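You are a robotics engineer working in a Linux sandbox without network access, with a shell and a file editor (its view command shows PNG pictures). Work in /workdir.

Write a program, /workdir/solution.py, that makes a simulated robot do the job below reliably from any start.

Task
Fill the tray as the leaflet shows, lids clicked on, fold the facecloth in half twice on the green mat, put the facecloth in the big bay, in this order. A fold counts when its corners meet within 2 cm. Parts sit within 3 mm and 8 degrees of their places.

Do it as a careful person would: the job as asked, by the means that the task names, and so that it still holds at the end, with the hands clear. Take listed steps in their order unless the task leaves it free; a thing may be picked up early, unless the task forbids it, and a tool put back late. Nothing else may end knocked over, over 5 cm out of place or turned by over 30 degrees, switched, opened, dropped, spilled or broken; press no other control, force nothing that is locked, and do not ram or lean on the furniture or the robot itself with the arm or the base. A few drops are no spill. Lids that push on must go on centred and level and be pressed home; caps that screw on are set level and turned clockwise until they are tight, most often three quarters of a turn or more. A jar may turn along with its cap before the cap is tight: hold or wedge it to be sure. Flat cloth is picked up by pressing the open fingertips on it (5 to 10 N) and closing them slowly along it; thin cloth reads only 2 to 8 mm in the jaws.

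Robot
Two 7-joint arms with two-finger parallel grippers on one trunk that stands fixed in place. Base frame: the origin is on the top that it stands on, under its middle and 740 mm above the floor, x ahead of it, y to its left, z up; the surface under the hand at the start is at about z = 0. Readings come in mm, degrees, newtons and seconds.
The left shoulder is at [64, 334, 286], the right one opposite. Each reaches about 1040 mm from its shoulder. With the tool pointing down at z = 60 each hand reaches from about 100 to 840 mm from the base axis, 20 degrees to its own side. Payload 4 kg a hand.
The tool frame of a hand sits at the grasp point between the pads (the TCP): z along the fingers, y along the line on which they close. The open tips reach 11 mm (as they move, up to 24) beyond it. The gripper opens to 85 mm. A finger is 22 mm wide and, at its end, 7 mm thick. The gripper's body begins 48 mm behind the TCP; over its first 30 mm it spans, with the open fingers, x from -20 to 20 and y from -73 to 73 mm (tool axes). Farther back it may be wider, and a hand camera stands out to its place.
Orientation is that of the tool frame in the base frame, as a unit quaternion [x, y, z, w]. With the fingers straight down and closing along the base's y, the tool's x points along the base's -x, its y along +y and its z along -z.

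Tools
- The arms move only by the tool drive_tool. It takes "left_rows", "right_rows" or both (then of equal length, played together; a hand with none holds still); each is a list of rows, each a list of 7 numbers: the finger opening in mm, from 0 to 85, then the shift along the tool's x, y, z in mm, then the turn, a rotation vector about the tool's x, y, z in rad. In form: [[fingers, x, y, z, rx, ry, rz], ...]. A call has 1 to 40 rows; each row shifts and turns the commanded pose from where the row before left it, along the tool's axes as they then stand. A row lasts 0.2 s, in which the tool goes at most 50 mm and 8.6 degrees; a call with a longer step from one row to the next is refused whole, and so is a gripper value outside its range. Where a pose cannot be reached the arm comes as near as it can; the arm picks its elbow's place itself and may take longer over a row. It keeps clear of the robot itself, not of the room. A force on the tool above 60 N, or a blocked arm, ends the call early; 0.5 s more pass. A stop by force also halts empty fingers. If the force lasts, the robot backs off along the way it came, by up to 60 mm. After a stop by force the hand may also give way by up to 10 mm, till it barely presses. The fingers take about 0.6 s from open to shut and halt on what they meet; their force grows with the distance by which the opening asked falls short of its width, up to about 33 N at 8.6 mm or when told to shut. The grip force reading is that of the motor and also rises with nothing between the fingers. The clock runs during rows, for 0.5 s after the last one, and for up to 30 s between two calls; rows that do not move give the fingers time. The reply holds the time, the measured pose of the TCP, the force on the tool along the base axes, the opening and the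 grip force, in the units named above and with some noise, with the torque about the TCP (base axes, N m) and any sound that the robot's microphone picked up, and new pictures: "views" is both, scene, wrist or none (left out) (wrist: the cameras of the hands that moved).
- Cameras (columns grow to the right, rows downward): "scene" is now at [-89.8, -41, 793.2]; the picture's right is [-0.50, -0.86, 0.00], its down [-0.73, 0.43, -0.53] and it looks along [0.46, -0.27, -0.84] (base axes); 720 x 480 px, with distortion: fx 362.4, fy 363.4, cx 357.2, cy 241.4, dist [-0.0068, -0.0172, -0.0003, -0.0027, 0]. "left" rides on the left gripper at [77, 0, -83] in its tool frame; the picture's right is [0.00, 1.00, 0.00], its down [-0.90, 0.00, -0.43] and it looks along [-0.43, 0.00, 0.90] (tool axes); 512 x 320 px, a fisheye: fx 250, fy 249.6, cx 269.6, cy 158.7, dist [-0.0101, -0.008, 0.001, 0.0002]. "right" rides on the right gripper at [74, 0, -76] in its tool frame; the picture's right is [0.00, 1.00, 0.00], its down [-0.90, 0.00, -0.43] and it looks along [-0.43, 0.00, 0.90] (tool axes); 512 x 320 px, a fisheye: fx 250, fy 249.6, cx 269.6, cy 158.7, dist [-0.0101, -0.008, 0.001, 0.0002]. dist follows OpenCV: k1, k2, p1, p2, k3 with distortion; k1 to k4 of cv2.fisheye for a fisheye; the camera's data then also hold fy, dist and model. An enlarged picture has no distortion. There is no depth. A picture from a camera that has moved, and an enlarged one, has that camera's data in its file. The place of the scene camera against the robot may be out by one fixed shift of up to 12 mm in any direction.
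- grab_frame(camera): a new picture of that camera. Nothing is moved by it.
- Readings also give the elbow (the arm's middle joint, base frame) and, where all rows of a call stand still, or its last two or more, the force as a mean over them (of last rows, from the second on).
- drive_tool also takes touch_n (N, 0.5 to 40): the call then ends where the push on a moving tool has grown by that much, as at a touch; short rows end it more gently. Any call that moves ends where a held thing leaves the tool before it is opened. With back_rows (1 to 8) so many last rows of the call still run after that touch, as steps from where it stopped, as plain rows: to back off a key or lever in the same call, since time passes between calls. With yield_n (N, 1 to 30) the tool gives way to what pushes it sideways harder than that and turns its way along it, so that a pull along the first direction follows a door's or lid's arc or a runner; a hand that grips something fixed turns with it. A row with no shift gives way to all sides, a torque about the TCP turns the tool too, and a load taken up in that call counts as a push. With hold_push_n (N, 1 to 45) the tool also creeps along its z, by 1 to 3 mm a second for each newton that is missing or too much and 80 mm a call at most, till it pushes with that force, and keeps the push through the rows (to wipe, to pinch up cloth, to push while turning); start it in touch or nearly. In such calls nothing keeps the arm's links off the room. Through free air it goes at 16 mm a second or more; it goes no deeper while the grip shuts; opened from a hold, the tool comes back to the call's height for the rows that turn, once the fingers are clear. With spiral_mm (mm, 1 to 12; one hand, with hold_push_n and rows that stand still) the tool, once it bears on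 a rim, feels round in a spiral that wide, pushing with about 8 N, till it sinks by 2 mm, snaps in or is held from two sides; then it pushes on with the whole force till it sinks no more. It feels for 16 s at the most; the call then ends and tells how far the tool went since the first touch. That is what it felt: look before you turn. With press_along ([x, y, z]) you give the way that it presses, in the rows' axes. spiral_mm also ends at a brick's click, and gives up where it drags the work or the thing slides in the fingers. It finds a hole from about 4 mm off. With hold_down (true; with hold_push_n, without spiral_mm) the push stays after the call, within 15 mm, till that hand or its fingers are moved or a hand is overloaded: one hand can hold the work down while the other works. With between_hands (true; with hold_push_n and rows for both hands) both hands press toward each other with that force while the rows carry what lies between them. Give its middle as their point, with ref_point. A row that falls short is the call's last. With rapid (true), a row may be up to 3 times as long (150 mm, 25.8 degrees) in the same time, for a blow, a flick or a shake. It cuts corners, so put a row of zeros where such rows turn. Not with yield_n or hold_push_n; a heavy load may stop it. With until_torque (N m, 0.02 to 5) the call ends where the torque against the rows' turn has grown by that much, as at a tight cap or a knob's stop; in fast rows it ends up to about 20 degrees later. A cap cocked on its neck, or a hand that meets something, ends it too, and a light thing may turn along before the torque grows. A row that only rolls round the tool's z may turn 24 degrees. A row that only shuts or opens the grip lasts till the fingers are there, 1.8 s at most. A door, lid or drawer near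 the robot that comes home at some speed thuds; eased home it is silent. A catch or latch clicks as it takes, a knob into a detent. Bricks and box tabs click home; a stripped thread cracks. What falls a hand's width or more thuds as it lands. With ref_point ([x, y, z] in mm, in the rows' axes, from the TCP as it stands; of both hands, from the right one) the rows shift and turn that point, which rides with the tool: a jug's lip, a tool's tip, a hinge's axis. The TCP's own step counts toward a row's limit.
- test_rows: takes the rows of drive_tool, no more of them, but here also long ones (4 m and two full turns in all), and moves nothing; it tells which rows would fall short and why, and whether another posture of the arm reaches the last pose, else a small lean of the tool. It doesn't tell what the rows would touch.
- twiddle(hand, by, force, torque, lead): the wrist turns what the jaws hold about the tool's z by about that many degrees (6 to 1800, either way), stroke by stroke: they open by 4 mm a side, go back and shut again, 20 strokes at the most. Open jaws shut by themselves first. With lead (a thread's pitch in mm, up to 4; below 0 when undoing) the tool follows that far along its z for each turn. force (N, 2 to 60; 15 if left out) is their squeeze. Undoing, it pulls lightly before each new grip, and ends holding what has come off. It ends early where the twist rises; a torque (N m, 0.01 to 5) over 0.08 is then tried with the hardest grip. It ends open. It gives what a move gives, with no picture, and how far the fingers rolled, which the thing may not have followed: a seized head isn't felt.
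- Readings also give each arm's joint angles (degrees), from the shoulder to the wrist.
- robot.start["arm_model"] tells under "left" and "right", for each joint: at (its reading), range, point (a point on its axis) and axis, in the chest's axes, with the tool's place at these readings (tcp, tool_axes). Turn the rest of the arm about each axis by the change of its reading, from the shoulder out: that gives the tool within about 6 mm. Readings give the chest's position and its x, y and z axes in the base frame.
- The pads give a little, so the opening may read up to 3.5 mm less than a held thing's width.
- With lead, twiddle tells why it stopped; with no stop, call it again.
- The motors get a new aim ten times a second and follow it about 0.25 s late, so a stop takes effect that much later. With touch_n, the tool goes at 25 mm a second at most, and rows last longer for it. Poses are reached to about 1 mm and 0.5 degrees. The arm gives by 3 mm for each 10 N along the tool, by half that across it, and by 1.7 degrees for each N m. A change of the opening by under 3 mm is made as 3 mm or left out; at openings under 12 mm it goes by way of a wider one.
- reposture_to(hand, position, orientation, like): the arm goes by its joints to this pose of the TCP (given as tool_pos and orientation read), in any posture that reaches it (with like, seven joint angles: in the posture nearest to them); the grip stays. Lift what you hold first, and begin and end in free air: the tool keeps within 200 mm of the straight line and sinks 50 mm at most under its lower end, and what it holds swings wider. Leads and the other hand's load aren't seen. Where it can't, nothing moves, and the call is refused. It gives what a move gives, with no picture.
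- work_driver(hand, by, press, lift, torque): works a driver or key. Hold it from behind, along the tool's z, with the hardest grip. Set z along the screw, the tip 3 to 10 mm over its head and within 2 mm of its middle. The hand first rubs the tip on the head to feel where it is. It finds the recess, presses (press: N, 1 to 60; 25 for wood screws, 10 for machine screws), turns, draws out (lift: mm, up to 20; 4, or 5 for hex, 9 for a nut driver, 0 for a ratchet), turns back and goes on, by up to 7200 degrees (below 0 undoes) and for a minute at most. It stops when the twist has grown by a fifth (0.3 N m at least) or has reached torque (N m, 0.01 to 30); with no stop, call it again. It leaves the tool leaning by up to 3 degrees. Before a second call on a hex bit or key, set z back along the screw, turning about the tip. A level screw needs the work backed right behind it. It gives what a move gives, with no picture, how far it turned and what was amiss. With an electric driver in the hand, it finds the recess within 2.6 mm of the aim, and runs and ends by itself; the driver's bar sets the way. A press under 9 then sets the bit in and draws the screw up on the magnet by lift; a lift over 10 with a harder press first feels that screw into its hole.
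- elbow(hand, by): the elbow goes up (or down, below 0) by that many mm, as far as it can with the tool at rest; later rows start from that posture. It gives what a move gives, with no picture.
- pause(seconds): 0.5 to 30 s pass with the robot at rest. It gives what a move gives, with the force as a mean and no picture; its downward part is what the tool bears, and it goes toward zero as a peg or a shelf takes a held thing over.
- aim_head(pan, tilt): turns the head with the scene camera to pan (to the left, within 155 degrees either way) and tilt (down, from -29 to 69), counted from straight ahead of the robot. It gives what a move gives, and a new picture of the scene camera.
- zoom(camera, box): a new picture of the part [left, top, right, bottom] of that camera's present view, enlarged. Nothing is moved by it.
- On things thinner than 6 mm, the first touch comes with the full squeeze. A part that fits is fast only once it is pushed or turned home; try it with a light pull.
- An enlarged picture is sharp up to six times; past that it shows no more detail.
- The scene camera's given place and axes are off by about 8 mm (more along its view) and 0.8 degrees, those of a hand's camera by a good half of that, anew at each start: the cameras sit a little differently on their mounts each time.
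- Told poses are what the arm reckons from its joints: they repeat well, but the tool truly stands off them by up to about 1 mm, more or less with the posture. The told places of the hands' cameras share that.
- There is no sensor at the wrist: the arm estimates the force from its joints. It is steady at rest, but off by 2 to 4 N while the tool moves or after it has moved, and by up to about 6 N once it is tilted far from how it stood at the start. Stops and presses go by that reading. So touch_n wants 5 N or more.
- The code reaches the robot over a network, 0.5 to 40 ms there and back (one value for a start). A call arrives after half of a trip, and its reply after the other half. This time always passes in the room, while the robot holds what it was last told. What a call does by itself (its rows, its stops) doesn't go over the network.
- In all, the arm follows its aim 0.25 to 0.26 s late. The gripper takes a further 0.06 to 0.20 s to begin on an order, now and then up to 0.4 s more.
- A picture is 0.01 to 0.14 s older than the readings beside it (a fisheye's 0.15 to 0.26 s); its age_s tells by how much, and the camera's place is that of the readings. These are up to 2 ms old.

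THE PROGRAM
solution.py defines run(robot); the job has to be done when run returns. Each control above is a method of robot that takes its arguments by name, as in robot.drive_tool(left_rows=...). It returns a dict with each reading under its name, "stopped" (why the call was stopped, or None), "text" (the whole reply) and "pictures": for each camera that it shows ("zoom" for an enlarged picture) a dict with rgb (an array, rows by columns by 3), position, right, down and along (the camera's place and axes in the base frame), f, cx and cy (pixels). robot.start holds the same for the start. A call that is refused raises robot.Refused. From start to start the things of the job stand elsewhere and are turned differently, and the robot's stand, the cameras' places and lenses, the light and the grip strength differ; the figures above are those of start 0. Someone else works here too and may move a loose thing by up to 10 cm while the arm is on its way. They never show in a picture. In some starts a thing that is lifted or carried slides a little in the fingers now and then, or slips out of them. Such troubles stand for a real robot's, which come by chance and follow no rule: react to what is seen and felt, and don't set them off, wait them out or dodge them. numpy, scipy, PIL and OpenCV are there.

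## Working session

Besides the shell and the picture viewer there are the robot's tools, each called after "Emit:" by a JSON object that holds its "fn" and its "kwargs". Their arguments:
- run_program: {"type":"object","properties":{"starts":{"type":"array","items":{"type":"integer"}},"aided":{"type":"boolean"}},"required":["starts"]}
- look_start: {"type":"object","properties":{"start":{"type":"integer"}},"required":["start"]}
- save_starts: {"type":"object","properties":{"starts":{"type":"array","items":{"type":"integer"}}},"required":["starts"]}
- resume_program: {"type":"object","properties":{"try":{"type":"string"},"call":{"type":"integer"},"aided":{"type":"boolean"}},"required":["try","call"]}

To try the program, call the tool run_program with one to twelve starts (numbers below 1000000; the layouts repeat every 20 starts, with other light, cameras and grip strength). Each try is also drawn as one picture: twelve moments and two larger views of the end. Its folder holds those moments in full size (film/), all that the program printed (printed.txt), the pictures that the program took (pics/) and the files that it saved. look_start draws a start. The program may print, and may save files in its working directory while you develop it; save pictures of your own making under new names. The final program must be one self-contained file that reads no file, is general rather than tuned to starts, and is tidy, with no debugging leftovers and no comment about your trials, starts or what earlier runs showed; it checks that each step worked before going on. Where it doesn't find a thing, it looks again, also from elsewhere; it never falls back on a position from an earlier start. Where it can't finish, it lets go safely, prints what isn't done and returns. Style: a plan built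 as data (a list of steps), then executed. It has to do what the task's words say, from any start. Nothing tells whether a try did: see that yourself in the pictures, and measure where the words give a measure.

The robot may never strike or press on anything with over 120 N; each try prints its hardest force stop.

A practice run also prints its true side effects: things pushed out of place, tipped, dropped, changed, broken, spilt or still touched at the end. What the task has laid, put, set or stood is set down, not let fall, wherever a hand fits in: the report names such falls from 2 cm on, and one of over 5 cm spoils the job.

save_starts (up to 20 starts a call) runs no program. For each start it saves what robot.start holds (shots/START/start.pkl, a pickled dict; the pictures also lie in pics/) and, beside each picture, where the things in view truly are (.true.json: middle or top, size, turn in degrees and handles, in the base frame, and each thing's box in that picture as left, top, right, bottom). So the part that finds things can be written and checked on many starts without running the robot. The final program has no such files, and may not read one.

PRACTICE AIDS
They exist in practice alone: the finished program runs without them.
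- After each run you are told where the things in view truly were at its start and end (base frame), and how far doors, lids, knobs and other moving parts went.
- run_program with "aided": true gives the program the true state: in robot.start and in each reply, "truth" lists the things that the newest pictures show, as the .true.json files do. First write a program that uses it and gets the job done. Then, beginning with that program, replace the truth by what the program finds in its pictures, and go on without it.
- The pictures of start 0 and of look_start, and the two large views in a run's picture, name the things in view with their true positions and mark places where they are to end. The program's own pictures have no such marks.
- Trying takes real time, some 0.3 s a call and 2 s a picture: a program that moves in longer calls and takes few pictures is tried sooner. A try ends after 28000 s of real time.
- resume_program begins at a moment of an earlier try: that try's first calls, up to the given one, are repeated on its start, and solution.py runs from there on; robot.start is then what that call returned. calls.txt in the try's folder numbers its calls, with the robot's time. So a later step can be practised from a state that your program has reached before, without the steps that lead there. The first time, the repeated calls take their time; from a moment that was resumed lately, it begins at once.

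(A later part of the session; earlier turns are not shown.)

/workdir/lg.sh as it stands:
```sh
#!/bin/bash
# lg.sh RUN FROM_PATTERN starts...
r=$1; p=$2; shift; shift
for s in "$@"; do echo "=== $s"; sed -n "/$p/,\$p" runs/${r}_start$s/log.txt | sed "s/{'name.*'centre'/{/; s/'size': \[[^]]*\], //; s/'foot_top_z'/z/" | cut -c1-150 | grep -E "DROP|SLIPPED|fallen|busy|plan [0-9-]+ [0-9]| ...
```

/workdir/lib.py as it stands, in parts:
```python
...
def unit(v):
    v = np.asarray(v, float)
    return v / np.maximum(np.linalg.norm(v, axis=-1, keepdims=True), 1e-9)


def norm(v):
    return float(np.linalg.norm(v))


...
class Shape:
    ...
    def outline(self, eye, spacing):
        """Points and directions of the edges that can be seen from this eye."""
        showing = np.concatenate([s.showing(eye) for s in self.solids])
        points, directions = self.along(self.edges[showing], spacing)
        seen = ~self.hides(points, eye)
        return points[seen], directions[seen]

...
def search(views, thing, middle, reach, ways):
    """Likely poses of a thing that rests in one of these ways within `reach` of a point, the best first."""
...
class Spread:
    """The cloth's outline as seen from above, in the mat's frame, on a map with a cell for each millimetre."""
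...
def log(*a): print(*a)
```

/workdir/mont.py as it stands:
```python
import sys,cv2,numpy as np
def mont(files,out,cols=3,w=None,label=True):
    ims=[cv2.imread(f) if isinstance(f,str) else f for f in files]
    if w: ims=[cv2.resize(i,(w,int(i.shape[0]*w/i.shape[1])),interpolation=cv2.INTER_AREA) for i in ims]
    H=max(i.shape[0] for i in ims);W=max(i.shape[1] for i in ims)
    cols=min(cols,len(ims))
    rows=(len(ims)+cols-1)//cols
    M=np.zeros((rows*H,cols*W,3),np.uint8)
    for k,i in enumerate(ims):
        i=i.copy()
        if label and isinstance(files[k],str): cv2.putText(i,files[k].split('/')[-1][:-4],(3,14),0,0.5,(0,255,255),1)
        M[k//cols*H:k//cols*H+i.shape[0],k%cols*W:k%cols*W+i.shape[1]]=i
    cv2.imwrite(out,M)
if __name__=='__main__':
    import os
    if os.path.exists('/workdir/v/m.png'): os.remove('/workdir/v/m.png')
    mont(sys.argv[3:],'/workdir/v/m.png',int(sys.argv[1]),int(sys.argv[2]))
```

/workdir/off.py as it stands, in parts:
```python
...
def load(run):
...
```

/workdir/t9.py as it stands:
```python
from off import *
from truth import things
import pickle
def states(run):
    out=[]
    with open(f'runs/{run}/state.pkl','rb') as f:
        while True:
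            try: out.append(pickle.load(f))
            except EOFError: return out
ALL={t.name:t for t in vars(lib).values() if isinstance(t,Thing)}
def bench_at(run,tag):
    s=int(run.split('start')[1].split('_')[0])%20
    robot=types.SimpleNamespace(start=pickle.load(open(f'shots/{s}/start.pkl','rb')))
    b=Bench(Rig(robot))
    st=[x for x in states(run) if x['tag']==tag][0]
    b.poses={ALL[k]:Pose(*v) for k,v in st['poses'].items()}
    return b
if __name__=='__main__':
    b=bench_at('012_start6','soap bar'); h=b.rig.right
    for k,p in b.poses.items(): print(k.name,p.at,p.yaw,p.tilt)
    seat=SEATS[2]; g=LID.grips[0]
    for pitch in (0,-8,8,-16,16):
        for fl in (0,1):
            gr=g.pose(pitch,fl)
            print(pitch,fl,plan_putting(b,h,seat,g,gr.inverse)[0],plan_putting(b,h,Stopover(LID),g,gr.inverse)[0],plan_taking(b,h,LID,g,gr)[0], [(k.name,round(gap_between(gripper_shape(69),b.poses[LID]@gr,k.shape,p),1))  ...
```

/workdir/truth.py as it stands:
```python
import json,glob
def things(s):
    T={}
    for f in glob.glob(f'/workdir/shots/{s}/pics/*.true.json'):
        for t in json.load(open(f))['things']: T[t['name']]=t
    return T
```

```bash
cd /workdir; for d in runs/032_*; do echo "== $d"; cat $d/printed.txt | cut -c1-200; grep -E "^(STEP fold|STEP put the face|GAP|SMOOTHED|STOWED|END|FAILED|.*Error)|SLIPPED|MOVED" $d/log.txt | cut -c1-110; done
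```

```text
== runs/032_start132
The job is done.
STEP fold the facecloth in half 297 479.8 1226.83 None None
GAP 6 5.71 true [1 12 287 287 299 299] n420
STEP fold it in half again 420 769.7 2677.54 None None
GAP 12 17.88 true [1 9 10 14 22 23] n435
SMOOTHED 12 17.92 true [2 6 8 17 19 19] n447
STEP put the facecloth in the big bay 451 838.6 2901.24 None None
STOWED 19.0 true [5 9 10 14 14 22] n462 [-79.5 -85.8 -8.] [82.2 73. -8.]
END 878.7 3070.15
== runs/032_start133
  MOVED soap case TRUE[41.9 47.6 -0.5] yaw 0 tilt 0/0
STEP fold the facecloth in half 257 426.3 1124.58 None None
GAP 6 16.0 true [13 18 280 286 292 298] n491
SMOOTHED 6 25.5 true [11 31 287 293 295 302] n506
    if time.time()-T0>CAP[0]: raise TimeoutError
TimeoutError
== runs/032_start134
Could not find the parts: not found: soap bar.
Could not find the parts: not found: soap bar.
Not done: find the parts; set the left camera on the tray; put the soap case in its place; put the soap bar in its place; put the soap case lid in its place; put the pocket comb in its place; put the 
FAILED not found: soap bar
FAILED not found: soap bar
END 294.3 842.13
== runs/032_start135
Could not fold it in half again: the corners of the second fold do not meet.
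  SLIPPED 108 [224. 123.8 68.1] {'name': 'pocket comb', 'centre': [676.0, -574.0, 25.0], 'size': [90.0, 4.0, 3
STEP fold the facecloth in half 348 631.8 1405.92 None None
GAP 6 12.56 true [16 16 282 291 298 307] n434
STEP fold it in half again 434 833.8 2356.74 None None
GAP 12 19.78 true [9 12 14 14 22 28] n449
SMOOTHED 12 22.0 true [11 13 14 16 22 29] n461
FAILED the corners of the second fold do not meet
STEP fold the facecloth in half 462 897.6 2576.22 None None
GAP 6 18.0 true [16 22 280 289 295 305] n591
GAP 6 13.5 true [17 19 278 283 295 300] n709
    if time.time()-T0>CAP[0]: raise TimeoutError
TimeoutError
== runs/032_start136
The job is done.
  SLIPPED 86 [51.9 94.5 73.1] {'name': 'soap case lid', 'centre': [544.0, -490.0, 39.0], 'size': [85.0, 57.0, 
STEP fold the facecloth in half 273 466.4 1199.33 None None
GAP 6 4.18 true [5 8 288 289 294 295] n359
STEP fold it in half again 359 665.6 2103.82 None None
GAP 12 12.03 true [2 4 5 10 11 13] n374
STEP put the facecloth in the big bay 378 705.1 2238.62 None None
STOWED 14.08 true [5 6 7 7 9 14] n389 [-75.5 -71.3 -8.] [81.8 80.7 -8.]
END 746.0 2406.21
== runs/032_start137
  MOVED soap bar TRUE[-12.2 91.1 54.] yaw -77 tilt 0/85
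STEP fold the facecloth in half 438 1202.8 2552.65 None None
GAP 6 23.5 true [24 33 286 292 295 298] n625
SMOOTHED 6 22.5 true [24 32 284 288 292 293] n635
    if time.time()-T0>CAP[0]: raise TimeoutError
TimeoutError
== runs/032_start138
Could not fold it in half again: the corners of the second fold do not meet.
STEP fold the facecloth in half 255 404.6 1112.06 None None
GAP 6 12.02 true [13 17 282 290 297 306] n406
STEP fold it in half again 406 779.5 2929.08 None None
GAP 12 17.2 true [8 12 15 16 17 29] n421
SMOOTHED 12 18.06 true [7 12 14 15 16 28] n433
FAILED the corners of the second fold do not meet
STEP fold the facecloth in half 434 842.1 3199.11 None None
    if time.time()-T0>CAP[0]: raise TimeoutError
TimeoutError
== runs/032_start139
  MOVED soap case TRUE[-47.3 -21.6 -0.5] yaw -1 tilt 0/0
STEP fold the facecloth in half 306 505.1 1279.37 None None
GAP 6 14.5 true [14 18 281 288 295 302] n408
SMOOTHED 6 25.0 true [14 31 280 294 295 310] n423
GAP 6 14.0 true [13 20 284 291 296 304] n606
SMOOTHED 6 inf true [16 18 284 288 288 292] n627
    if time.time()-T0>CAP[0]: raise TimeoutError
TimeoutError
== runs/032_start140
Could not fold it in half again: the corners of the second fold do not meet.
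Could not fold it in half again: the corners of the second fold do not meet.
STEP fold the facecloth in half 248 387.4 1005.65 None None
GAP 6 67.37 true [30 58 285 292 296 298] n384
SMOOTHED 6 6.5 true [4 14 293 295 296 297] n399
STEP fold it in half again 399 754.2 2831.65 None None
GAP 12 21.0 true [4 11 14 14 17 28] n414
SMOOTHED 12 23.5 true [4 7 10 17 20 27] n426
FAILED the corners of the second fold do not meet
STEP fold the facecloth in half 427 816.7 3074.25 None None
GAP 6 6.81 true [7 11 290 291 296 297] n554
STEP fold it in half again 554 1116.1 4536.32 None None
GAP 12 20.18 true [5 10 14 15 16 16] n569
SMOOTHED 12 20.93 true [4 11 13 15 15 17] n581
FAILED the corners of the second fold do not meet
STEP fold the facecloth in half 582 1179.3 4810.24 None None
    if time.time()-T0>CAP[0]: raise TimeoutError
TimeoutError
== runs/032_start141
STEP fold the facecloth in half 244 397.4 1005.84 None None
GAP 6 23.5 true [21 30 274 292 294 310] n331
SMOOTHED 6 34.0 true [20 42 276 294 295 313] n346
GAP 6 13.7 true [10 18 282 288 297 303] n528
GAP 6 13.92 true [13 18 281 291 296 307] n641
    if time.time()-T0>CAP[0]: raise TimeoutError
TimeoutError
== runs/032_start142
Could not put the pocket comb in its place: the pocket comb does not sit in its place.
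The job is done.
  SLIPPED 39 [108.1 -125.6 76.8] {'name': 'soap case', 'centre': [417.0, -690.0, 10.0], 'size': [85.0, 57.0, 1
  SLIPPED 192 [-24.2 -4.6 67.5] {'name': 'pocket comb', 'centre': [428.0, -473.0, 10.0], 'size': [90.0, 4.0, 3
  SLIPPED 221 [29.2 86.4 44.7] {'name': 'pocket comb', 'centre': [462.0, -454.0, 10.0], 'size': [90.0, 4.0, 34
FAILED the pocket comb does not sit in its place
STEP fold the facecloth in half 623 1274.8 2692.92 None None
GAP 6 8.16 true [6 11 288 291 296 300] n709
STEP fold it in half again 709 1475.2 3736.72 None None
GAP 12 12.66 true [6 6 9 11 11 14] n724
STEP put the facecloth in the big bay 728 1514.9 3845.98 None None
STOWED 16.69 true [4 4 6 12 14 16] n739 [-83.9 -72.7 -8.] [82.6 88.7 -8.]
END 1555.6 4008.48
== runs/032_start143
Could not put the soap bar in its place: the soap bar does not sit in its place.
Could not put the facecloth in the big bay: the facecloth's corners do not meet in the big bay.
FAILED the soap bar does not sit in its place
STEP fold the facecloth in half 439 908.9 2078.6 None None
GAP 6 8.7 true [8 13 284 287 297 300] n525
STEP fold it in half again 525 1107.3 3047.83 None None
GAP 12 10.31 true [7 10 12 13 14 20] n540
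STEP put the facecloth in the big bay 544 1147.1 3206.45 None None
STOWED 19.04 true [5 14 15 16 19 21] n555 [-92.6 -78.1 -8.] [81.2 92.8 -8.]
FAILED the facecloth's corners do not meet in the big bay
STEP fold the facecloth in half 556 1178.1 3367.98 None None
    if time.time()-T0>CAP[0]: raise TimeoutError
TimeoutError
```

```bash
cd /workdir && cat cl.py; sed -n '/^STEP fold the facecloth/,$p' runs/032_start136/log.txt | grep -v "  check\|touch\|^spot" | cut -c1-210
```

```text
"""very compact cloth log"""
import sys,re
for run in sys.argv[1:]:
    L=open(f'/workdir/runs/{run}/log.txt').read().split('\n'); out=[]
    i=max([k for k,l in enumerate(L) if l.startswith(('find_mat','RESUMED'))]+[0])
    for l in L[i+1:]:
        l=l.strip(); n=re.search(r' n(\d+)',l); g=' '.join(re.findall(r'\b[lr]\d:\d+',l)); o=re.search(r'open 0?([\d.]+)',l)
        if l.startswith('see'): out.append(f"\n see{n[1]} {o and o[1]}")
        elif l.startswith('pinch'): out.append('P%s w%s %s'%(l.split()[1][0].upper(),re.search(r' w ([\d.]+)',l)[1],''.join(re.findall(r'\b%s(\d:\d+)'%l.split()[1][0],l))))
        elif l.startswith('led'):
            w=re.findall(r'\(([\d.]+), (\d+)\)',l); out.append('>'+''.join('LOST' if float(a)<1.3 else 'short'+b if int(b)>6 else '' for a,b in w))
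        elif l.startswith('lay'): out.append('lay%.0f-%.0f'%tuple(map(float,l.split()[1:3])))
        elif l.startswith('STOP'): out.append('' if 'left the tool' in l else l[:60])
        elif l.startswith('#'): out.append('' if 'left the tool' in l or 'so far' in l or 'stopped in' in l else 'guard' if 'other arm' in l else re.sub('hand out of reach, approached as far as the arm can :','',l)[:90])
        elif l.startswith(('half','over','hung')): out.append(l.split()[0])
        elif l.startswith(('stage','GAP','SMOOTH','hold','STOWED','first','second','stow','END')) or 'Error' in l or 'Failed' in l: out.append(l[:70].split(' None')[0])
    print('==',run,re.sub(r'\n see(\d+ \S+ [^\n]*)\n see',r'\n see\1 | see',' '.join(o for o in out if o)))
STEP fold the facecloth in half 273 466.4 1199.33 None None
  tuck right [-8. 15. 22. 98. -6. 68. 16.] [-31. 15. -7. 97. 2. 68. 8.]
  see area 0.24 (-143,-5|0.8) (-98,119|0.8) (-52,132|0.0) (1,137|0.1) (84,42|0.1) (-122,-49|0.9) n277 T[[-39,136,9],[17,73,2],[-1,141,3],[-116,-49,3]] D[84 70 222 201] open 0.24 top 55.0 
stage 1 0 None [95. 36. 51. 50. -28. 104. -102.] [-31. 15. -7. 97. 2. 68. 8.]
  pinch left [-83.6 110.6] way -73 face 17 lean 0 z 7.5 w 11.2 n280 T[[-54,119,12],[25,68,2],[6,136,3],[-116,-50,3]] D[95 70 221 180] open 0.23 top 54.0 l0:53
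  led (9.6, 5) n281 T[[237,108,403],[224,87,214],[280,55,136],[260,132,275]] D[191 101 160 132] open 0.12 top 455.0 l0:46
  led (9.6, 1) n282 T[[-209,248,13],[-61,153,3],[56,63,3],[-50,234,9]] D[176 148 202 160] open 0.43 top 68.0 l0:49
  see area 0.40 (-18,239|0.0) (57,62|1.0) (-48,46|0.1) n284 T[[-209,248,14],[-61,153,3],[56,63,3],[-50,234,9]] D[176 148 202 160] open 0.43 top 69.0 l0:49
  pinch right [43.3 72.2] way 99 face 10 lean 16 z 6.1 w 6.5 n287 T[[-209,248,13],[-62,154,3],[47,103,1],[-50,234,9]] D[175 120 163 160] open 0.4 top 69.0 l0:49 r2:17
  led (4.0, 2) n292 T[[-198,193,29],[-76,72,174],[-96,149,392],[-78,126,153]] D[225 232 241 185] open 0.15 top 421.0 r2:21
  led (4.0, 2) n293 T[[-119,146,3],[115,37,3],[203,-13,72],[80,72,6]] D[258 123 164 212] open 0.61 top 101.0 r2:22
  see area 0.64 (-87,23|0.0) (-125,145|1.0) (196,101|0.3) (229,-14|0.1) (186,-80|0.1) n295 T[[-119,146,3],[115,37,3],[203,-13,72],[80,72,6]] D[258 123 164 212] open 0.61 top 102.0 r2:22
  pinch left [-82. 54.9] way 62 face -28 lean 0 z 3.2 w 5.5 n298 T[[-116,147,3],[115,37,3],[203,-13,72],[80,73,6]] D[256 123 164 210] open 0.55 top 102.0 l0:79 r2:22
  led (4.8, 4) (4.0, 0) n299 T[[-193,215,208],[34,205,29],[164,190,225],[-21,213,73]] D[289 236 241 219] open 0.18 top 253.0 l0:78 r2:21
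  led (4.8, 0) (4.0, 0) n300 T[[-214,207,204],[27,198,56],[187,188,227],[-24,199,83]] D[282 235 256 225] open 0.17 top 255.0 l0:76 r2:21
  lay 0 334.65 (0, -60) [1.8 -1. -0.1] [-2.1 2.6 -0.6]
  led (4.8, 2) (4.0, 1) n301 T[[-208,-7,50],[34,122,3],[182,-31,71],[-26,89,7]] D[278 224 248 211] open 0.31 top 103.0 l0:78 r2:21
  see area 0.36 (-188,-14|0.0) (33,128|0.9) (203,-26|0.0) (181,-41|0.0) n306 T[[-186,-17,3],[37,126,3],[184,-30,71],[-17,87,7]] D[265 225 241 200] open 0.37 top 98.0 r2:21
  pinch left [32. 111.1] way -135 face -45 lean 0 z 6.0 w 6.0 n309 T[[-185,-16,3],[17,102,3],[184,-30,71],[-15,87,2]] D[234 224 241 199] open 0.34 top 98.0 l3:19 r2:21
  led (4.3, 4) (4.0, 0) n310 T[[-111,260,57],[-86,223,263],[131,216,275],[141,209,27]] D[211 218 248 259] open 0.2 top 303.0 l1:29 r2:20
  led (4.3, 39) (4.0, 40) n311 T[[-141,213,50],[-102,221,264],[154,215,274],[142,209,26]] D[218 256 248 284] open 0.13 top 302.0 l1:29 r2:20
  lay -30 255.56 (-30, 60) [0.8 -0.7 -0.4] [-1.7 2. -1.2]
  led (4.3, 0) (4.0, 1) n312 T[[-152,133,5],[-92,-6,60],[146,-5,67],[144,159,6]] D[161 238 174 297] open 0.65 top 104.0 l1:29 r2:20
  see area 0.70 (-135,-62|0.8) (-157,134|0.9) (142,158|0.9) (160,-65|0.7) n318 T[[-152,133,5],[-103,40,9],[139,5,8],[144,159,6]] D[105 245 154 297] open 0.71 top 37.0 
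stage 0 1 None [88. 33. 35. 49. -19. 102. -107.] [-16. 15. 11. 98. -3. 68. 13.]
  pinch left [-139.9 121.3] way -85 face 5 lean 0 z 3.4 w 7.2 n321 T[[-146,96,1],[-102,41,9],[139,5,8],[139,162,6]] D[71 243 156 292] open 0.67 top 37.0 l0:19
  pinch right [125.9 144.] way -89 face 2 lean 8 z 4.1 w 4.3 n324 T[[-146,96,2],[-102,41,9],[138,9,9],[139,130,7]] D[71 242 122 287] open 0.63 top 37.0 l0:19 r3:30
  led (4.3, 1) (4.3, 2) n325 T[[-121,-5,247],[-109,-36,14],[185,-32,25],[166,12,239]] D[235 294 219 288] open 0.14 top 278.0 l0:19 r3:34
  led (4.3, 1) (4.3, 0) n326 T[[-121,188,64],[-107,-11,3],[187,6,3],[165,201,57]] D[208 294 204 287] open 0.68 top 93.0 l0:20 r3:34
  tuck right [-10. 15. 20. 98. -5. 68. 15.] [-31. 15. -7. 98. 2. 67. 8.]
  see area 0.72 (-114,-13|0.9) (-127,216|0.6) (162,215|0.7) (181,4|0.9) n333 T[[-120,217,4],[-107,-11,3],[187,6,3],[167,217,7]] D[228 294 212 287] open 0.74 top 27.0 
stage 0 -1 None [88. 33. 32. 49. -18. 102. -108.] [-31. 15. -7. 98. 2. 67. 8.]
  pinch left [-97.6 -14.3] way 95 face 5 lean 8 z 5.3 w 6.5 n336 T[[-121,216,4],[-105,23,8],[183,3,3],[167,215,7]] D[194 289 213 288] open 0.71 top 27.0 l1:7
  pinch right [164.8 -0.1] way 95 face 5 lean 12 z 3.9 w 4.8 n339 T[[-120,216,4],[-104,23,10],[176,43,7],[167,213,6]] D[193 281 171 288] open 0.67 top 26.0 l1:6 r2:15
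  led (4.8, 1) (4.8, 3) n340 T[[-124,156,16],[-116,160,280],[165,161,280],[173,167,21]] D[264 281 259 297] open 0.12 top 294.0 l1:7 r2:15
  led (4.8, 1) (4.8, 1) n341 T[[-121,167,7],[-118,-25,134],[166,-23,135],[174,165,7]] D[230 284 227 295] open 0.71 top 150.0 l1:7 r2:15
  corner left [-123.3 172.4] n342 T[[-121,167,7],[-118,-25,134],[166,-23,135],[174,165,7]] D[230 284 227 295] open 0.71 top 150.0 l1:7 r2:15
  corner right [175.1 165.9] n343 T[[-121,167,7],[-118,-25,134],[165,-24,135],[174,165,7]] D[230 283 228 295] open 0.71 top 150.0 l1:7 r2:14
  led (4.3, 1) (4.8, 0) n344 T[[-121,167,7],[-117,112,38],[163,107,39],[174,165,7]] D[63 280 67 295] open 0.52 top 54.0 l1:7 r2:15
  corner left [-125.5 170.6] n345 T[[-121,167,7],[-117,112,38],[163,107,39],[174,165,7]] D[63 280 67 295] open 0.52 top 54.0 l1:7 r2:15
  corner right [175.2 164.5] n346 T[[-121,167,7],[-117,112,38],[163,107,39],[174,165,7]] D[63 280 67 295] open 0.52 top 54.0 l1:7 r2:15
  led (4.3, 0) (4.8, 0) n347 T[[-121,172,7],[-119,127,26],[163,121,28],[174,165,7]] D[50 282 50 295] open 0.49 top 42.0 l1:7 r2:16
  corner left [-124. 173.] n348 T[[-121,172,7],[-119,127,26],[163,121,28],[174,165,7]] D[50 282 50 295] open 0.49 top 42.0 l1:7 r2:16
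  corner right [175. 164.6] n349 T[[-121,172,7],[-119,127,27],[162,121,28],[174,165,7]] D[50 281 49 295] open 0.49 top 42.0 l1:7 r2:15
  led (4.3, 0) (4.8, 0) n350 T[[-119,177,8],[-117,132,23],[164,124,24],[175,164,7]] D[47 281 45 294] open 0.5 top 39.0 l1:6 r2:15
  corner left [-124. 178.] n351 T[[-119,177,8],[-118,133,23],[164,124,24],[175,164,7]] D[46 282 45 294] open 0.5 top 39.0 l1:7 r2:15
  corner right [176. 165.] n352 T[[-119,177,8],[-118,133,23],[163,124,24],[175,164,7]] D[46 281 45 294] open 0.5 top 39.0 l1:7 r2:14
   lines []
   lines []
  gap left hem -4 side -1 length 149 width 213 depth 145 over 4 [0. 0.] n357 T[[-119,177,5],[-120,182,10],[168,169,18],[175,164,6]] D[7 289 14 294] open 0.5 top 21.0 
   lines []
   lines []
  gap right hem -2 side -1 length 151 width 217 depth 148 over 2 [0. 0.] n359 T[[-119,177,5],[-120,182,10],[168,169,18],[175,164,6]] D[7 289 14 294] open 0.5 top 21.0 
GAP 6 4.18 true [5 8 288 289 294 295] n359
STEP fold it in half again 359 665.6 2103.82 None None
  pinch right [176.6 105.] way 178 face 88 lean 6 z 6.7 w 7.6 n363 T[[-117,177,6],[-117,180,10],[163,160,13],[168,143,7]] D[5 282 18 286] open 0.46 top 32.0 r3:51
  led (7.6, 2) n364 T[[-117,177,6],[-117,180,10],[-3,166,88],[4,149,82]] D[5 139 19 145] open 0.26 top 99.0 r3:52
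  corner right [-124.7 179.8] n365 T[[-117,177,6],[-117,180,10],[-3,166,88],[4,149,82]] D[5 139 19 145] open 0.26 top 99.0 r3:52
  led (7.6, 0) n366 T[[-119,177,6],[-119,182,10],[-42,174,45],[-35,157,41]] D[6 84 19 93] open 0.25 top 63.0 r3:53
  corner right [-123.4 179.8] n367 T[[-119,177,6],[-119,182,10],[-42,174,45],[-35,157,41]] D[6 84 19 93] open 0.25 top 63.0 r3:53
  tuck right [-10. 15. 20. 98. -5. 68. 15.] [-30. 15. -7. 97. 2. 68. 8.]
   lines [(9, 0.07)]
   lines [(5, 0.39)]
  gap left hem -11 side -4 length 157 width 155 depth 146 over 11 [9.5 4.] n374 T[[-119,177,3],[-119,182,8],[-130,183,14],[-121,178,21]] D[7 12 13 18] open 0.27 top 46.0 
GAP 12 12.03 true [2 4 5 10 11 13] n374
STEP find the big bay 374 697.0 2224.55 None None
STEP put the facecloth in the big bay 378 705.1 2238.62 None None
  pinch right [27.2 101.2] way 178 face 88 lean 14 z 11.4 w 11.2 n382 T[[-119,176,3],[-119,181,8],[-131,182,14],[-119,177,21]] D[7 13 14 18] open 0.24 top 46.0 r0:127
  led (10.8, 2) n383 T[[265,132,11],[264,137,16],[258,136,24],[271,130,30]] D[7 10 15 20] open 0.24 top 56.0 r3:130
   lines [(13, 0.1)]
   lines [(5, 0.06)]
  gap right hem 2 side -1 length 158 width 153 depth 146 over 12 [13.5 4.] n388 T[[265,132,11],[264,137,16],[258,136,23],[272,132,29]] D[7 9 15 19] open 0.26 top 53.0 
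STOWED 14.08 true [5 6 7 7 9 14] n389 [-75.5 -71.3 -8.] [81.8 80.7 -8.]
STEP check the packed tray 389 733.1 2386.11 None None
END 746.0 2406.21
```

```bash
cd /workdir && cat > fa.py <<'E'
"""fold-1 analysis: offsets in the hem's frame (x along hem to the right, y beyond the hem)"""
import sys,re,glob,numpy as np
def T(l):
    m=re.search(r'T(\[\[.*?\]\])',l); return np.array(eval(m[1]),float) if m else None
for f in sorted(sum((glob.glob(f'runs/{r}*/log.txt') for r in sys.argv[1:]),[])):
    L=open(f).read().split('\n')
    for i,l in enumerate(L):
        if not l.startswith('GAP 6'): continue
        j=max(k for k in range(i) if L[k].startswith('  led')); g=re.findall(r'\b[lr](\d):(\d+)',L[j])
        if len(g)<2: continue
        a,b=int(g[0][0]),int(g[1][0]); ua=(2*a-b)%4; ub=(2*b-a)%4
        pin=[k for k in range(j) if L[k].startswith('  pinch')][-2:]
        leds=[k for k in range(pin[1],j+1) if L[k].startswith('  led')]
        fin=next((T(L[k]) for k in range(i,j,-1) if T(L[k]) is not None),None)
        if fin is None: continue
        def rel(c):
            x=(c[ub]-c[ua])[:2]; x/=np.linalg.norm(x); R=np.array([x,[-x[1],x[0]]])
            return '%4.0f %4.0f |%4.0f %4.0f'%(*R@(c[a]-c[ua])[:2],*R@(c[b]-c[ub])[:2])
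        c0=T(L[leds[1]]); c=T(L[j])
        print(f[5:8],f[14:17],'grip',g[0][1].rjust(2),g[1][1].rjust(2),'w',*re.findall(r'\(([\d.]+),',L[j]),'hemy %3.0f yaw %3.0f'%((c0[ua]+c0[ub])[1]/2,np.degrees(np.arctan2(*(c0[ub]-c0[ua])[1::-1]))),'held',rel(c),'z %2.0f %2.0f'%(c[a,2],c[b,2]),' end',rel(fin),'z %2.0f %2.0f'%(fin[a,2],fin[b,2]),'meas',l.split()[2],'n'+l.split(' n')[-1])
E
python3 fa.py 029 032
```

```text
029 101 grip 14  6 w 4.7 4.0 hemy 166 yaw  -1 held   -7  -43 | -14  -39 z 24 22  end   -8    2 | -12    4 z  9 20 meas 9.52 n180
029 102 grip 12  3 w 5.1 4.5 hemy 176 yaw  -2 held    2  -45 | -18  -40 z 20 19  end   -4  -13 | -15    3 z 15 22 meas 10.5 n110
029 104 grip 15 18 w 3.9 3.9 hemy 174 yaw  -1 held   -7  -41 | -11  -53 z 22 10  end   -6   -2 | -13   11 z 15 11 meas 10.65 n152
029 105 grip 11 13 w 4.3 5.0 hemy 179 yaw  -2 held   -1  -38 | -10  -41 z 21 24  end    0   -2 |  -5    4 z 11 16 meas 2.51 n110
029 107 grip 16  9 w 4.5 4.0 hemy 178 yaw   2 held   -5  -46 | -11  -41 z 24 19  end   -8   -3 | -12    4 z 10 18 meas 9.57 n111
029 110 grip 12  7 w 3.9 3.9 hemy 166 yaw   1 held   -9  -36 |  -5  -46 z 21 23  end   -9    8 |  -3    3 z 15 13 meas 7.04 n142
029 112 grip 16  7 w 4.7 4.0 hemy 176 yaw   4 held    6  -41 | -15  -39 z 34 19  end   -5    2 | -14   -3 z  9 19 meas 11.88 n204
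029 115 grip  7 20 w 4.0 5.6 hemy 181 yaw   1 held    3  -42 |   0  -40 z 19 23  end    1  -11 |  -1   -6 z 15 15 meas 8.5 n110
029 117 grip 13  9 w 4.4 4.4 hemy 172 yaw  -1 held   -5  -41 | -15  -39 z 22 21  end   -5    2 | -11    7 z 11 20 meas 12.21 n110
032 132 grip 11 15 w 4.3 4.0 hemy 164 yaw  -2 held    1  -40 | -12  -39 z 22 24  end    0   -2 | -12    4 z 19 18 meas 5.71 n420
032 133 grip 20  7 w 4.1 5.9 hemy 171 yaw  -2 held   -3  -42 | -14  -41 z 36 20  end   -5  -17 | -12   -4 z 11 23 meas 16.0 n491
032 135 grip 13  8 w 3.9 3.6 hemy 172 yaw   2 held   -9  -46 | -13  -40 z 21 21  end  -10  -14 | -15   -0 z 15 16 meas 12.56 n434
032 135 grip 16  9 w 3.9 3.9 hemy 162 yaw  -2 held   -9  -41 | -17  -40 z 19 21  end   -9  -20 | -16   -6 z 23 18 meas 18.0 n591
032 135 grip 12  7 w 3.9 3.9 hemy 168 yaw   2 held   -5  -42 | -14  -41 z 24 20  end   -4  -18 | -17   -1 z 24 17 meas 13.5 n709
032 136 grip  6 15 w 4.3 4.8 hemy 166 yaw  -0 held    4  -45 |  -9  -40 z 23 24  end   -1    5 |  -7    5 z 10 18 meas 4.18 n359
032 137 grip 15 17 w 4.3 6.2 hemy 142 yaw -12 held    2  -53 |  -7  -11 z 24 23  end   -2  -24 | -10   31 z 15 22 meas 23.5 n625
032 138 grip 16  7 w 3.8 3.5 hemy 172 yaw   1 held  -12  -44 | -16  -42 z 23 19  end   -8   -9 | -15   -5 z 15 13 meas 12.02 n406
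032 139 grip 15  9 w 4.5 3.8 hemy 176 yaw  -1 held   -6  -44 | -13  -38 z 22 20  end   -7  -17 | -14   -3 z 21 16 meas 14.5 n408
032 139 grip 14 10 w 3.8 3.8 hemy 160 yaw  -3 held   -8  -42 | -11  -41 z 21 19  end   -7  -18 | -13   -4 z 23 18 meas 14.0 n606
032 140 grip  8  6 w 4.9 4.9 hemy 162 yaw   0 held   -2  -41 | -20  -38 z 19 20  end    4  -31 | -11  -57 z 40 15 meas 67.37 n384
032 140 grip 10 16 w 4.1 4.3 hemy 175 yaw  -3 held    1  -39 |  -9  -36 z 21 21  end    1   -7 |  -6   10 z 18 18 meas 6.81 n554
032 141 grip 19  2 w 3.6 4.4 hemy 174 yaw  -2 held   -8  -41 | -21  -39 z 34 19  end  -16  -25 | -19    6 z  8 18 meas 23.5 n331
032 141 grip 15 21 w 4.4 4.4 hemy 156 yaw  -2 held   -3  -40 | -15  -50 z 26 13  end   -6   -8 | -15   10 z 16  8 meas 13.7 n528
032 141 grip 16  4 w 4.4 4.8 hemy 164 yaw  -1 held  -12  -42 | -20  -40 z 24 20  end  -11   -8 | -16    7 z 15 17 meas 13.92 n641
032 142 grip 11 17 w 5.9 5.0 hemy 170 yaw  -1 held   -4  -40 | -11  -41 z 20 25  end   -4   -5 |  -8    7 z 10 17 meas 8.16 n709
032 143 grip 12 16 w 3.8 3.8 hemy 172 yaw   2 held   -1  -44 |  -9  -42 z 25 21  end   -3   -7 | -13    0 z 12 18 meas 8.7 n525
```

```bash
cd /workdir && cat > a.py <<'E'
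from off import *
ims=[]
for run,ns in (('032_start135',(583,589)),('032_start139',(400,406)),('032_start141',(323,329)),('032_start136',(351,357))):
    V={v.n:v for v in load(run)}
    for n in ns:
        k=min(V,key=lambda q:abs(q-n)+.1*(V[q].side!='left')); im=cv2.resize(V[k].rgb[:,:,::-1],(400,400),interpolation=cv2.INTER_AREA); cv2.putText(im,f'{run[-3:]} {k} {V[k].side}',(3,14),0,.5,(0,255,255)); ims.append(im)
mont(ims,'v/m.png',4)
E
python3 a.py
```

```text
(no output)
```

View /workdir/v/m.png

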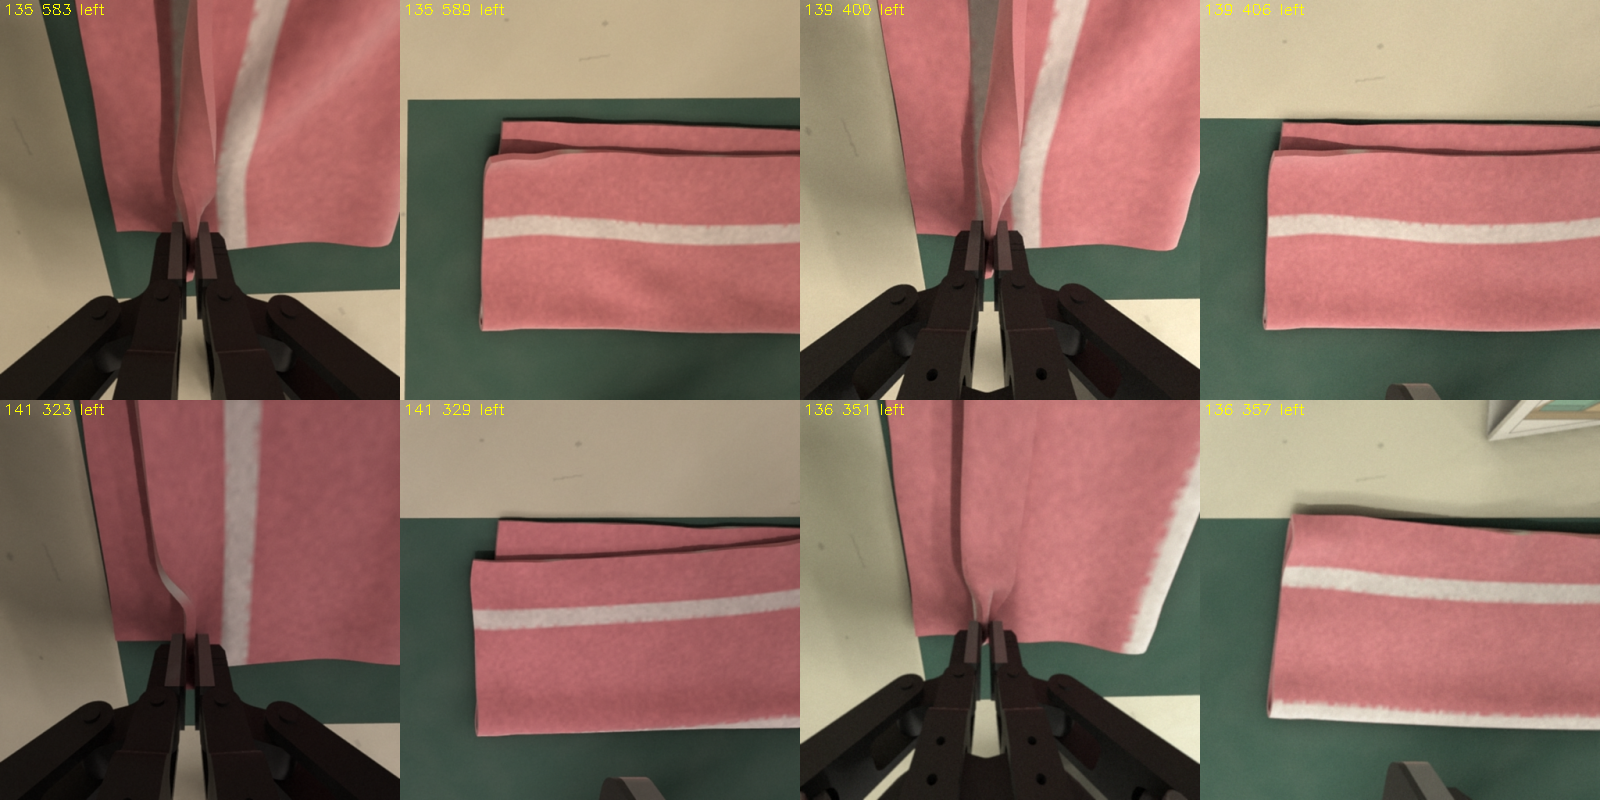

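```bash
cd /workdir && cat > fb.py <<'E'
from t9 import *
import re
lib.log=lambda *a:None
def T(l):
    m=re.search(r'T(\[\[.*?\]\])',l); return np.array(eval(m[1]),float) if m else None
for f in sorted(sum((glob.glob(f'runs/{r}*/log.txt') for r in sys.argv[1:]),[])):
    L=open(f).read().split('\n'); run=f.split('/')[1]
    if not any(l.startswith('GAP 6') for l in L): continue
    V={v.n:v for v in load(run)}; b=bench_at(run,'stage')
    for i,l in enumerate(L):
        if not l.startswith('GAP 6'): continue
        j=max(k for k in range(i) if L[k].startswith('  led')); g=re.findall(r'\b[lr](\d):(\d+)',L[j])
        a,c=int(g[0][0]),int(g[1][0]); ua=(2*a-c)%4; uc=(2*c-a)%4
        fin=next((T(L[k]) for k in range(i,j,-1) if T(L[k]) is not None),None)
        x=unit((fin[uc]-fin[ua])*[1,1,0]); y=np.array([-x[1],x[0],0])
        cs=[k for k in range(i) if L[k].startswith('  corner')][-6:]; gs=[k for k in range(j,i) if L[k].startswith('  gap')]
        out=''
        for s,(top,bot,inw) in enumerate(((a,ua,x),(c,uc,-x))):
            ds=[]
            for k in cs[s::2]:
                v=V[int(re.search(r' n(\d+)',L[k])[1])]; sp=Spread(b,[v],8); o=sp.outline[sp.sure]-fin[bot]
                al,asd=-o@y,o@inw; m=(asd>10)&(asd<45)
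                hem,spine=al[m&(al<60)],al[m&(al>100)]
                ds.append('%4.0f'%(np.median(spine)-np.median(hem)) if len(spine)>5 and len(hem)>5 else '   -')
            out+=' | held'+''.join(ds)+' after %s len %s'%(re.search(r'depth (\S+)',L[gs[s]])[1],re.search(r'length (\S+)',L[gs[s]])[1])+' off %3.0f z %2.0f'%((fin[top]-fin[bot])@y,fin[top,2])
        print(run[:3],run[-3:],out)
E
python3 fb.py 029 > v/a.txt 2>&1 & python3 fb.py 032 > v/b.txt 2>&1; wait; cat v/a.txt v/b.txt
```

```text
029 101  | held 153 152 149 after 147 len 151 off   2 z  9 | held 148 149 149 after 147 len 148 off   4 z 20
029 102  | held 147 144 142 after 149 len 150 off -13 z 15 | held 151 149 149 after 146 len 148 off   3 z 22
029 104  | held 150 151 150 after 149 len 151 off  -2 z 15 | held 151 144 145 after 148 len 154 off  11 z 11
029 105  | held   -   -   - after 155 len 152 off  -2 z 11 | held 149 149 150 after 149 len 151 off   4 z 16
029 107  | held 150 149 150 after 148 len 150 off  -3 z 10 | held 149 150 151 after 152 len 151 off   4 z 18
029 110  | held 145   - 147 after 153 len 153 off   8 z 15 | held 142 136   - after 139 len 142 off   3 z 13
029 112  | held   - 150 148 after 152 len 150 off   2 z  9 | held 150 154 154 after 150 len 149 off  -3 z 19
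029 115  | held 150 144 143 after 154 len 151 off -11 z 15 | held 154 149 148 after 156 len 150 off  -6 z 15
029 117  | held 148 149 147 after 151 len 151 off   2 z 11 | held 149 149 148 after 146 len 152 off   7 z 20
032 132  | held   -   -   - after 154 len 151 off  -2 z 19 | held 149 151 151 after 152 len 149 off   4 z 18
032 133  | held   - 153 152 after 155 len 153 off -17 z 11 | held 149 149 148 after 153 len 149 off  -4 z 23
032 135  | held   -   -   - after 151 len 153 off -14 z 15 | held 148 148 149 after 150 len 149 off  -0 z 16
032 135  | held   -   -   - after 158 len 160 off -20 z 23 | held 152 156 156 after 151 len 152 off  -6 z 18
032 135  | held   -   -   - after 155 len 155 off -18 z 24 | held 148 147 147 after 149 len 149 off  -1 z 17
032 136  | held 145 144 143 after 145 len 149 off   5 z 10 | held 150 148 147 after 148 len 151 off   5 z 18
032 137  | held 147 154 159 after 162 len 162 off -24 z 15 | held 140 139 137 after 138 len 135 off  31 z 22
032 138  | held   - 153 152 after 151 len 153 off  -9 z 15 | held 149 150 148 after 151 len 150 off  -5 z 13
032 139  | held   -   - 153 after 155 len 155 off -17 z 21 | held 153 153 153 after 153 len 152 off  -3 z 16
032 139  | held   -   -   - after 157 len 156 off -18 z 23 | held 152 152 154 after 153 len 151 off  -4 z 18
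032 140  | held 148 143 143 after 145 len 142 off -31 z 40 | held 149 149 148 after 147 len 146 off -57 z 15
032 140  | held   -   -   - after 154 len 152 off  -7 z 18 | held 148 146 147 after 147 len 153 off  10 z 18
032 141  | held   -   -   - after 164 len 165 off -25 z  8 | held 149 148 146 after 146 len 151 off   6 z 18
032 141  | held   -   -   - after 152 len 152 off  -8 z 16 | held 148 147 147 after 147 len 155 off  10 z  8
032 141  | held   -   -   - after 150 len 152 off  -8 z 15 | held 148 148 148 after 147 len 152 off   7 z 17
032 142  | held 148 146 145 after 152 len 150 off  -5 z 10 | held 155 154 151 after 145 len 151 off   7 z 17
032 143  | held 153 147 147 after 150 len 149 off  -7 z 12 | held 149 150 150 after 152 len 150 off   0 z 18
```

```bash
cd /workdir
ls dev; for f in dev/e1[0-3].py; do echo $f; head -3 $f | cut -c1-150; done
```

```text
common.py
e1.py
e10.py
e11.py
e12.py
e13.py
e14.py
e15.py
e16.py
e17.py
e2.py
e3.py
e4.py
e5.py
e6.py
e7.py
e8.py
e9.py
dev/e10.py
def take_hem(bench):
    rig=bench.rig; hands=L,R=rig.left,rig.right
    corners=Spread(bench,[L.look()]).hem(); log('corners',[c.at for c in corners],cloth_truth(bench))
dev/e11.py
def take_hem(bench):
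    rig=bench.rig; hands=L,R=rig.left,rig.right
    corners=Spread(bench,[L.look()]).hem(); log('corners',[c.at for c in corners],cloth_truth(bench))
dev/e12.py
def uncurl(bench,hands,way,opening):
    rig=bench.rig; ahead=toward(bench.poses[MAT].yaw+way); R=rig.right
    rows={}
dev/e13.py
NEAR=[(-3,46,2),(0,43,0),(-5,46,4)][START%3]; END2=[(-3,52,5),(11,50,0)][START//3%2]
CAP[0]=2700
def tc(bench):
```

```bash
cd /workdir && sed -i "s/l.startswith(('find_mat','RESUMED'))/l.startswith(('find_mat','RESUMED','mat '))/; s/elif l.startswith(('stage','GAP'/elif l.startswith('stage'): out.append('S'+l.split()[2])\n        elif l.startswith(('GAP'/" cl.py; python3 cl.py 032_start133 032_start138 032_start143 | sed 's/ true \[.*\] n[0-9]*//' | cut -c1-330
```

```text
Traceback (most recent call last):
  File "/workdir/cl.py", line 12, in <module>
    elif l.startswith('lay'): out.append('lay%.0f-%.0f'%tuple(map(float,l.split()[1:3])))
                                         ~~~~~~~~~~~~~~^~~~~~~~~~~~~~~~~~~~~~~~~~~~~~~~~
TypeError: not enough arguments for format string
```

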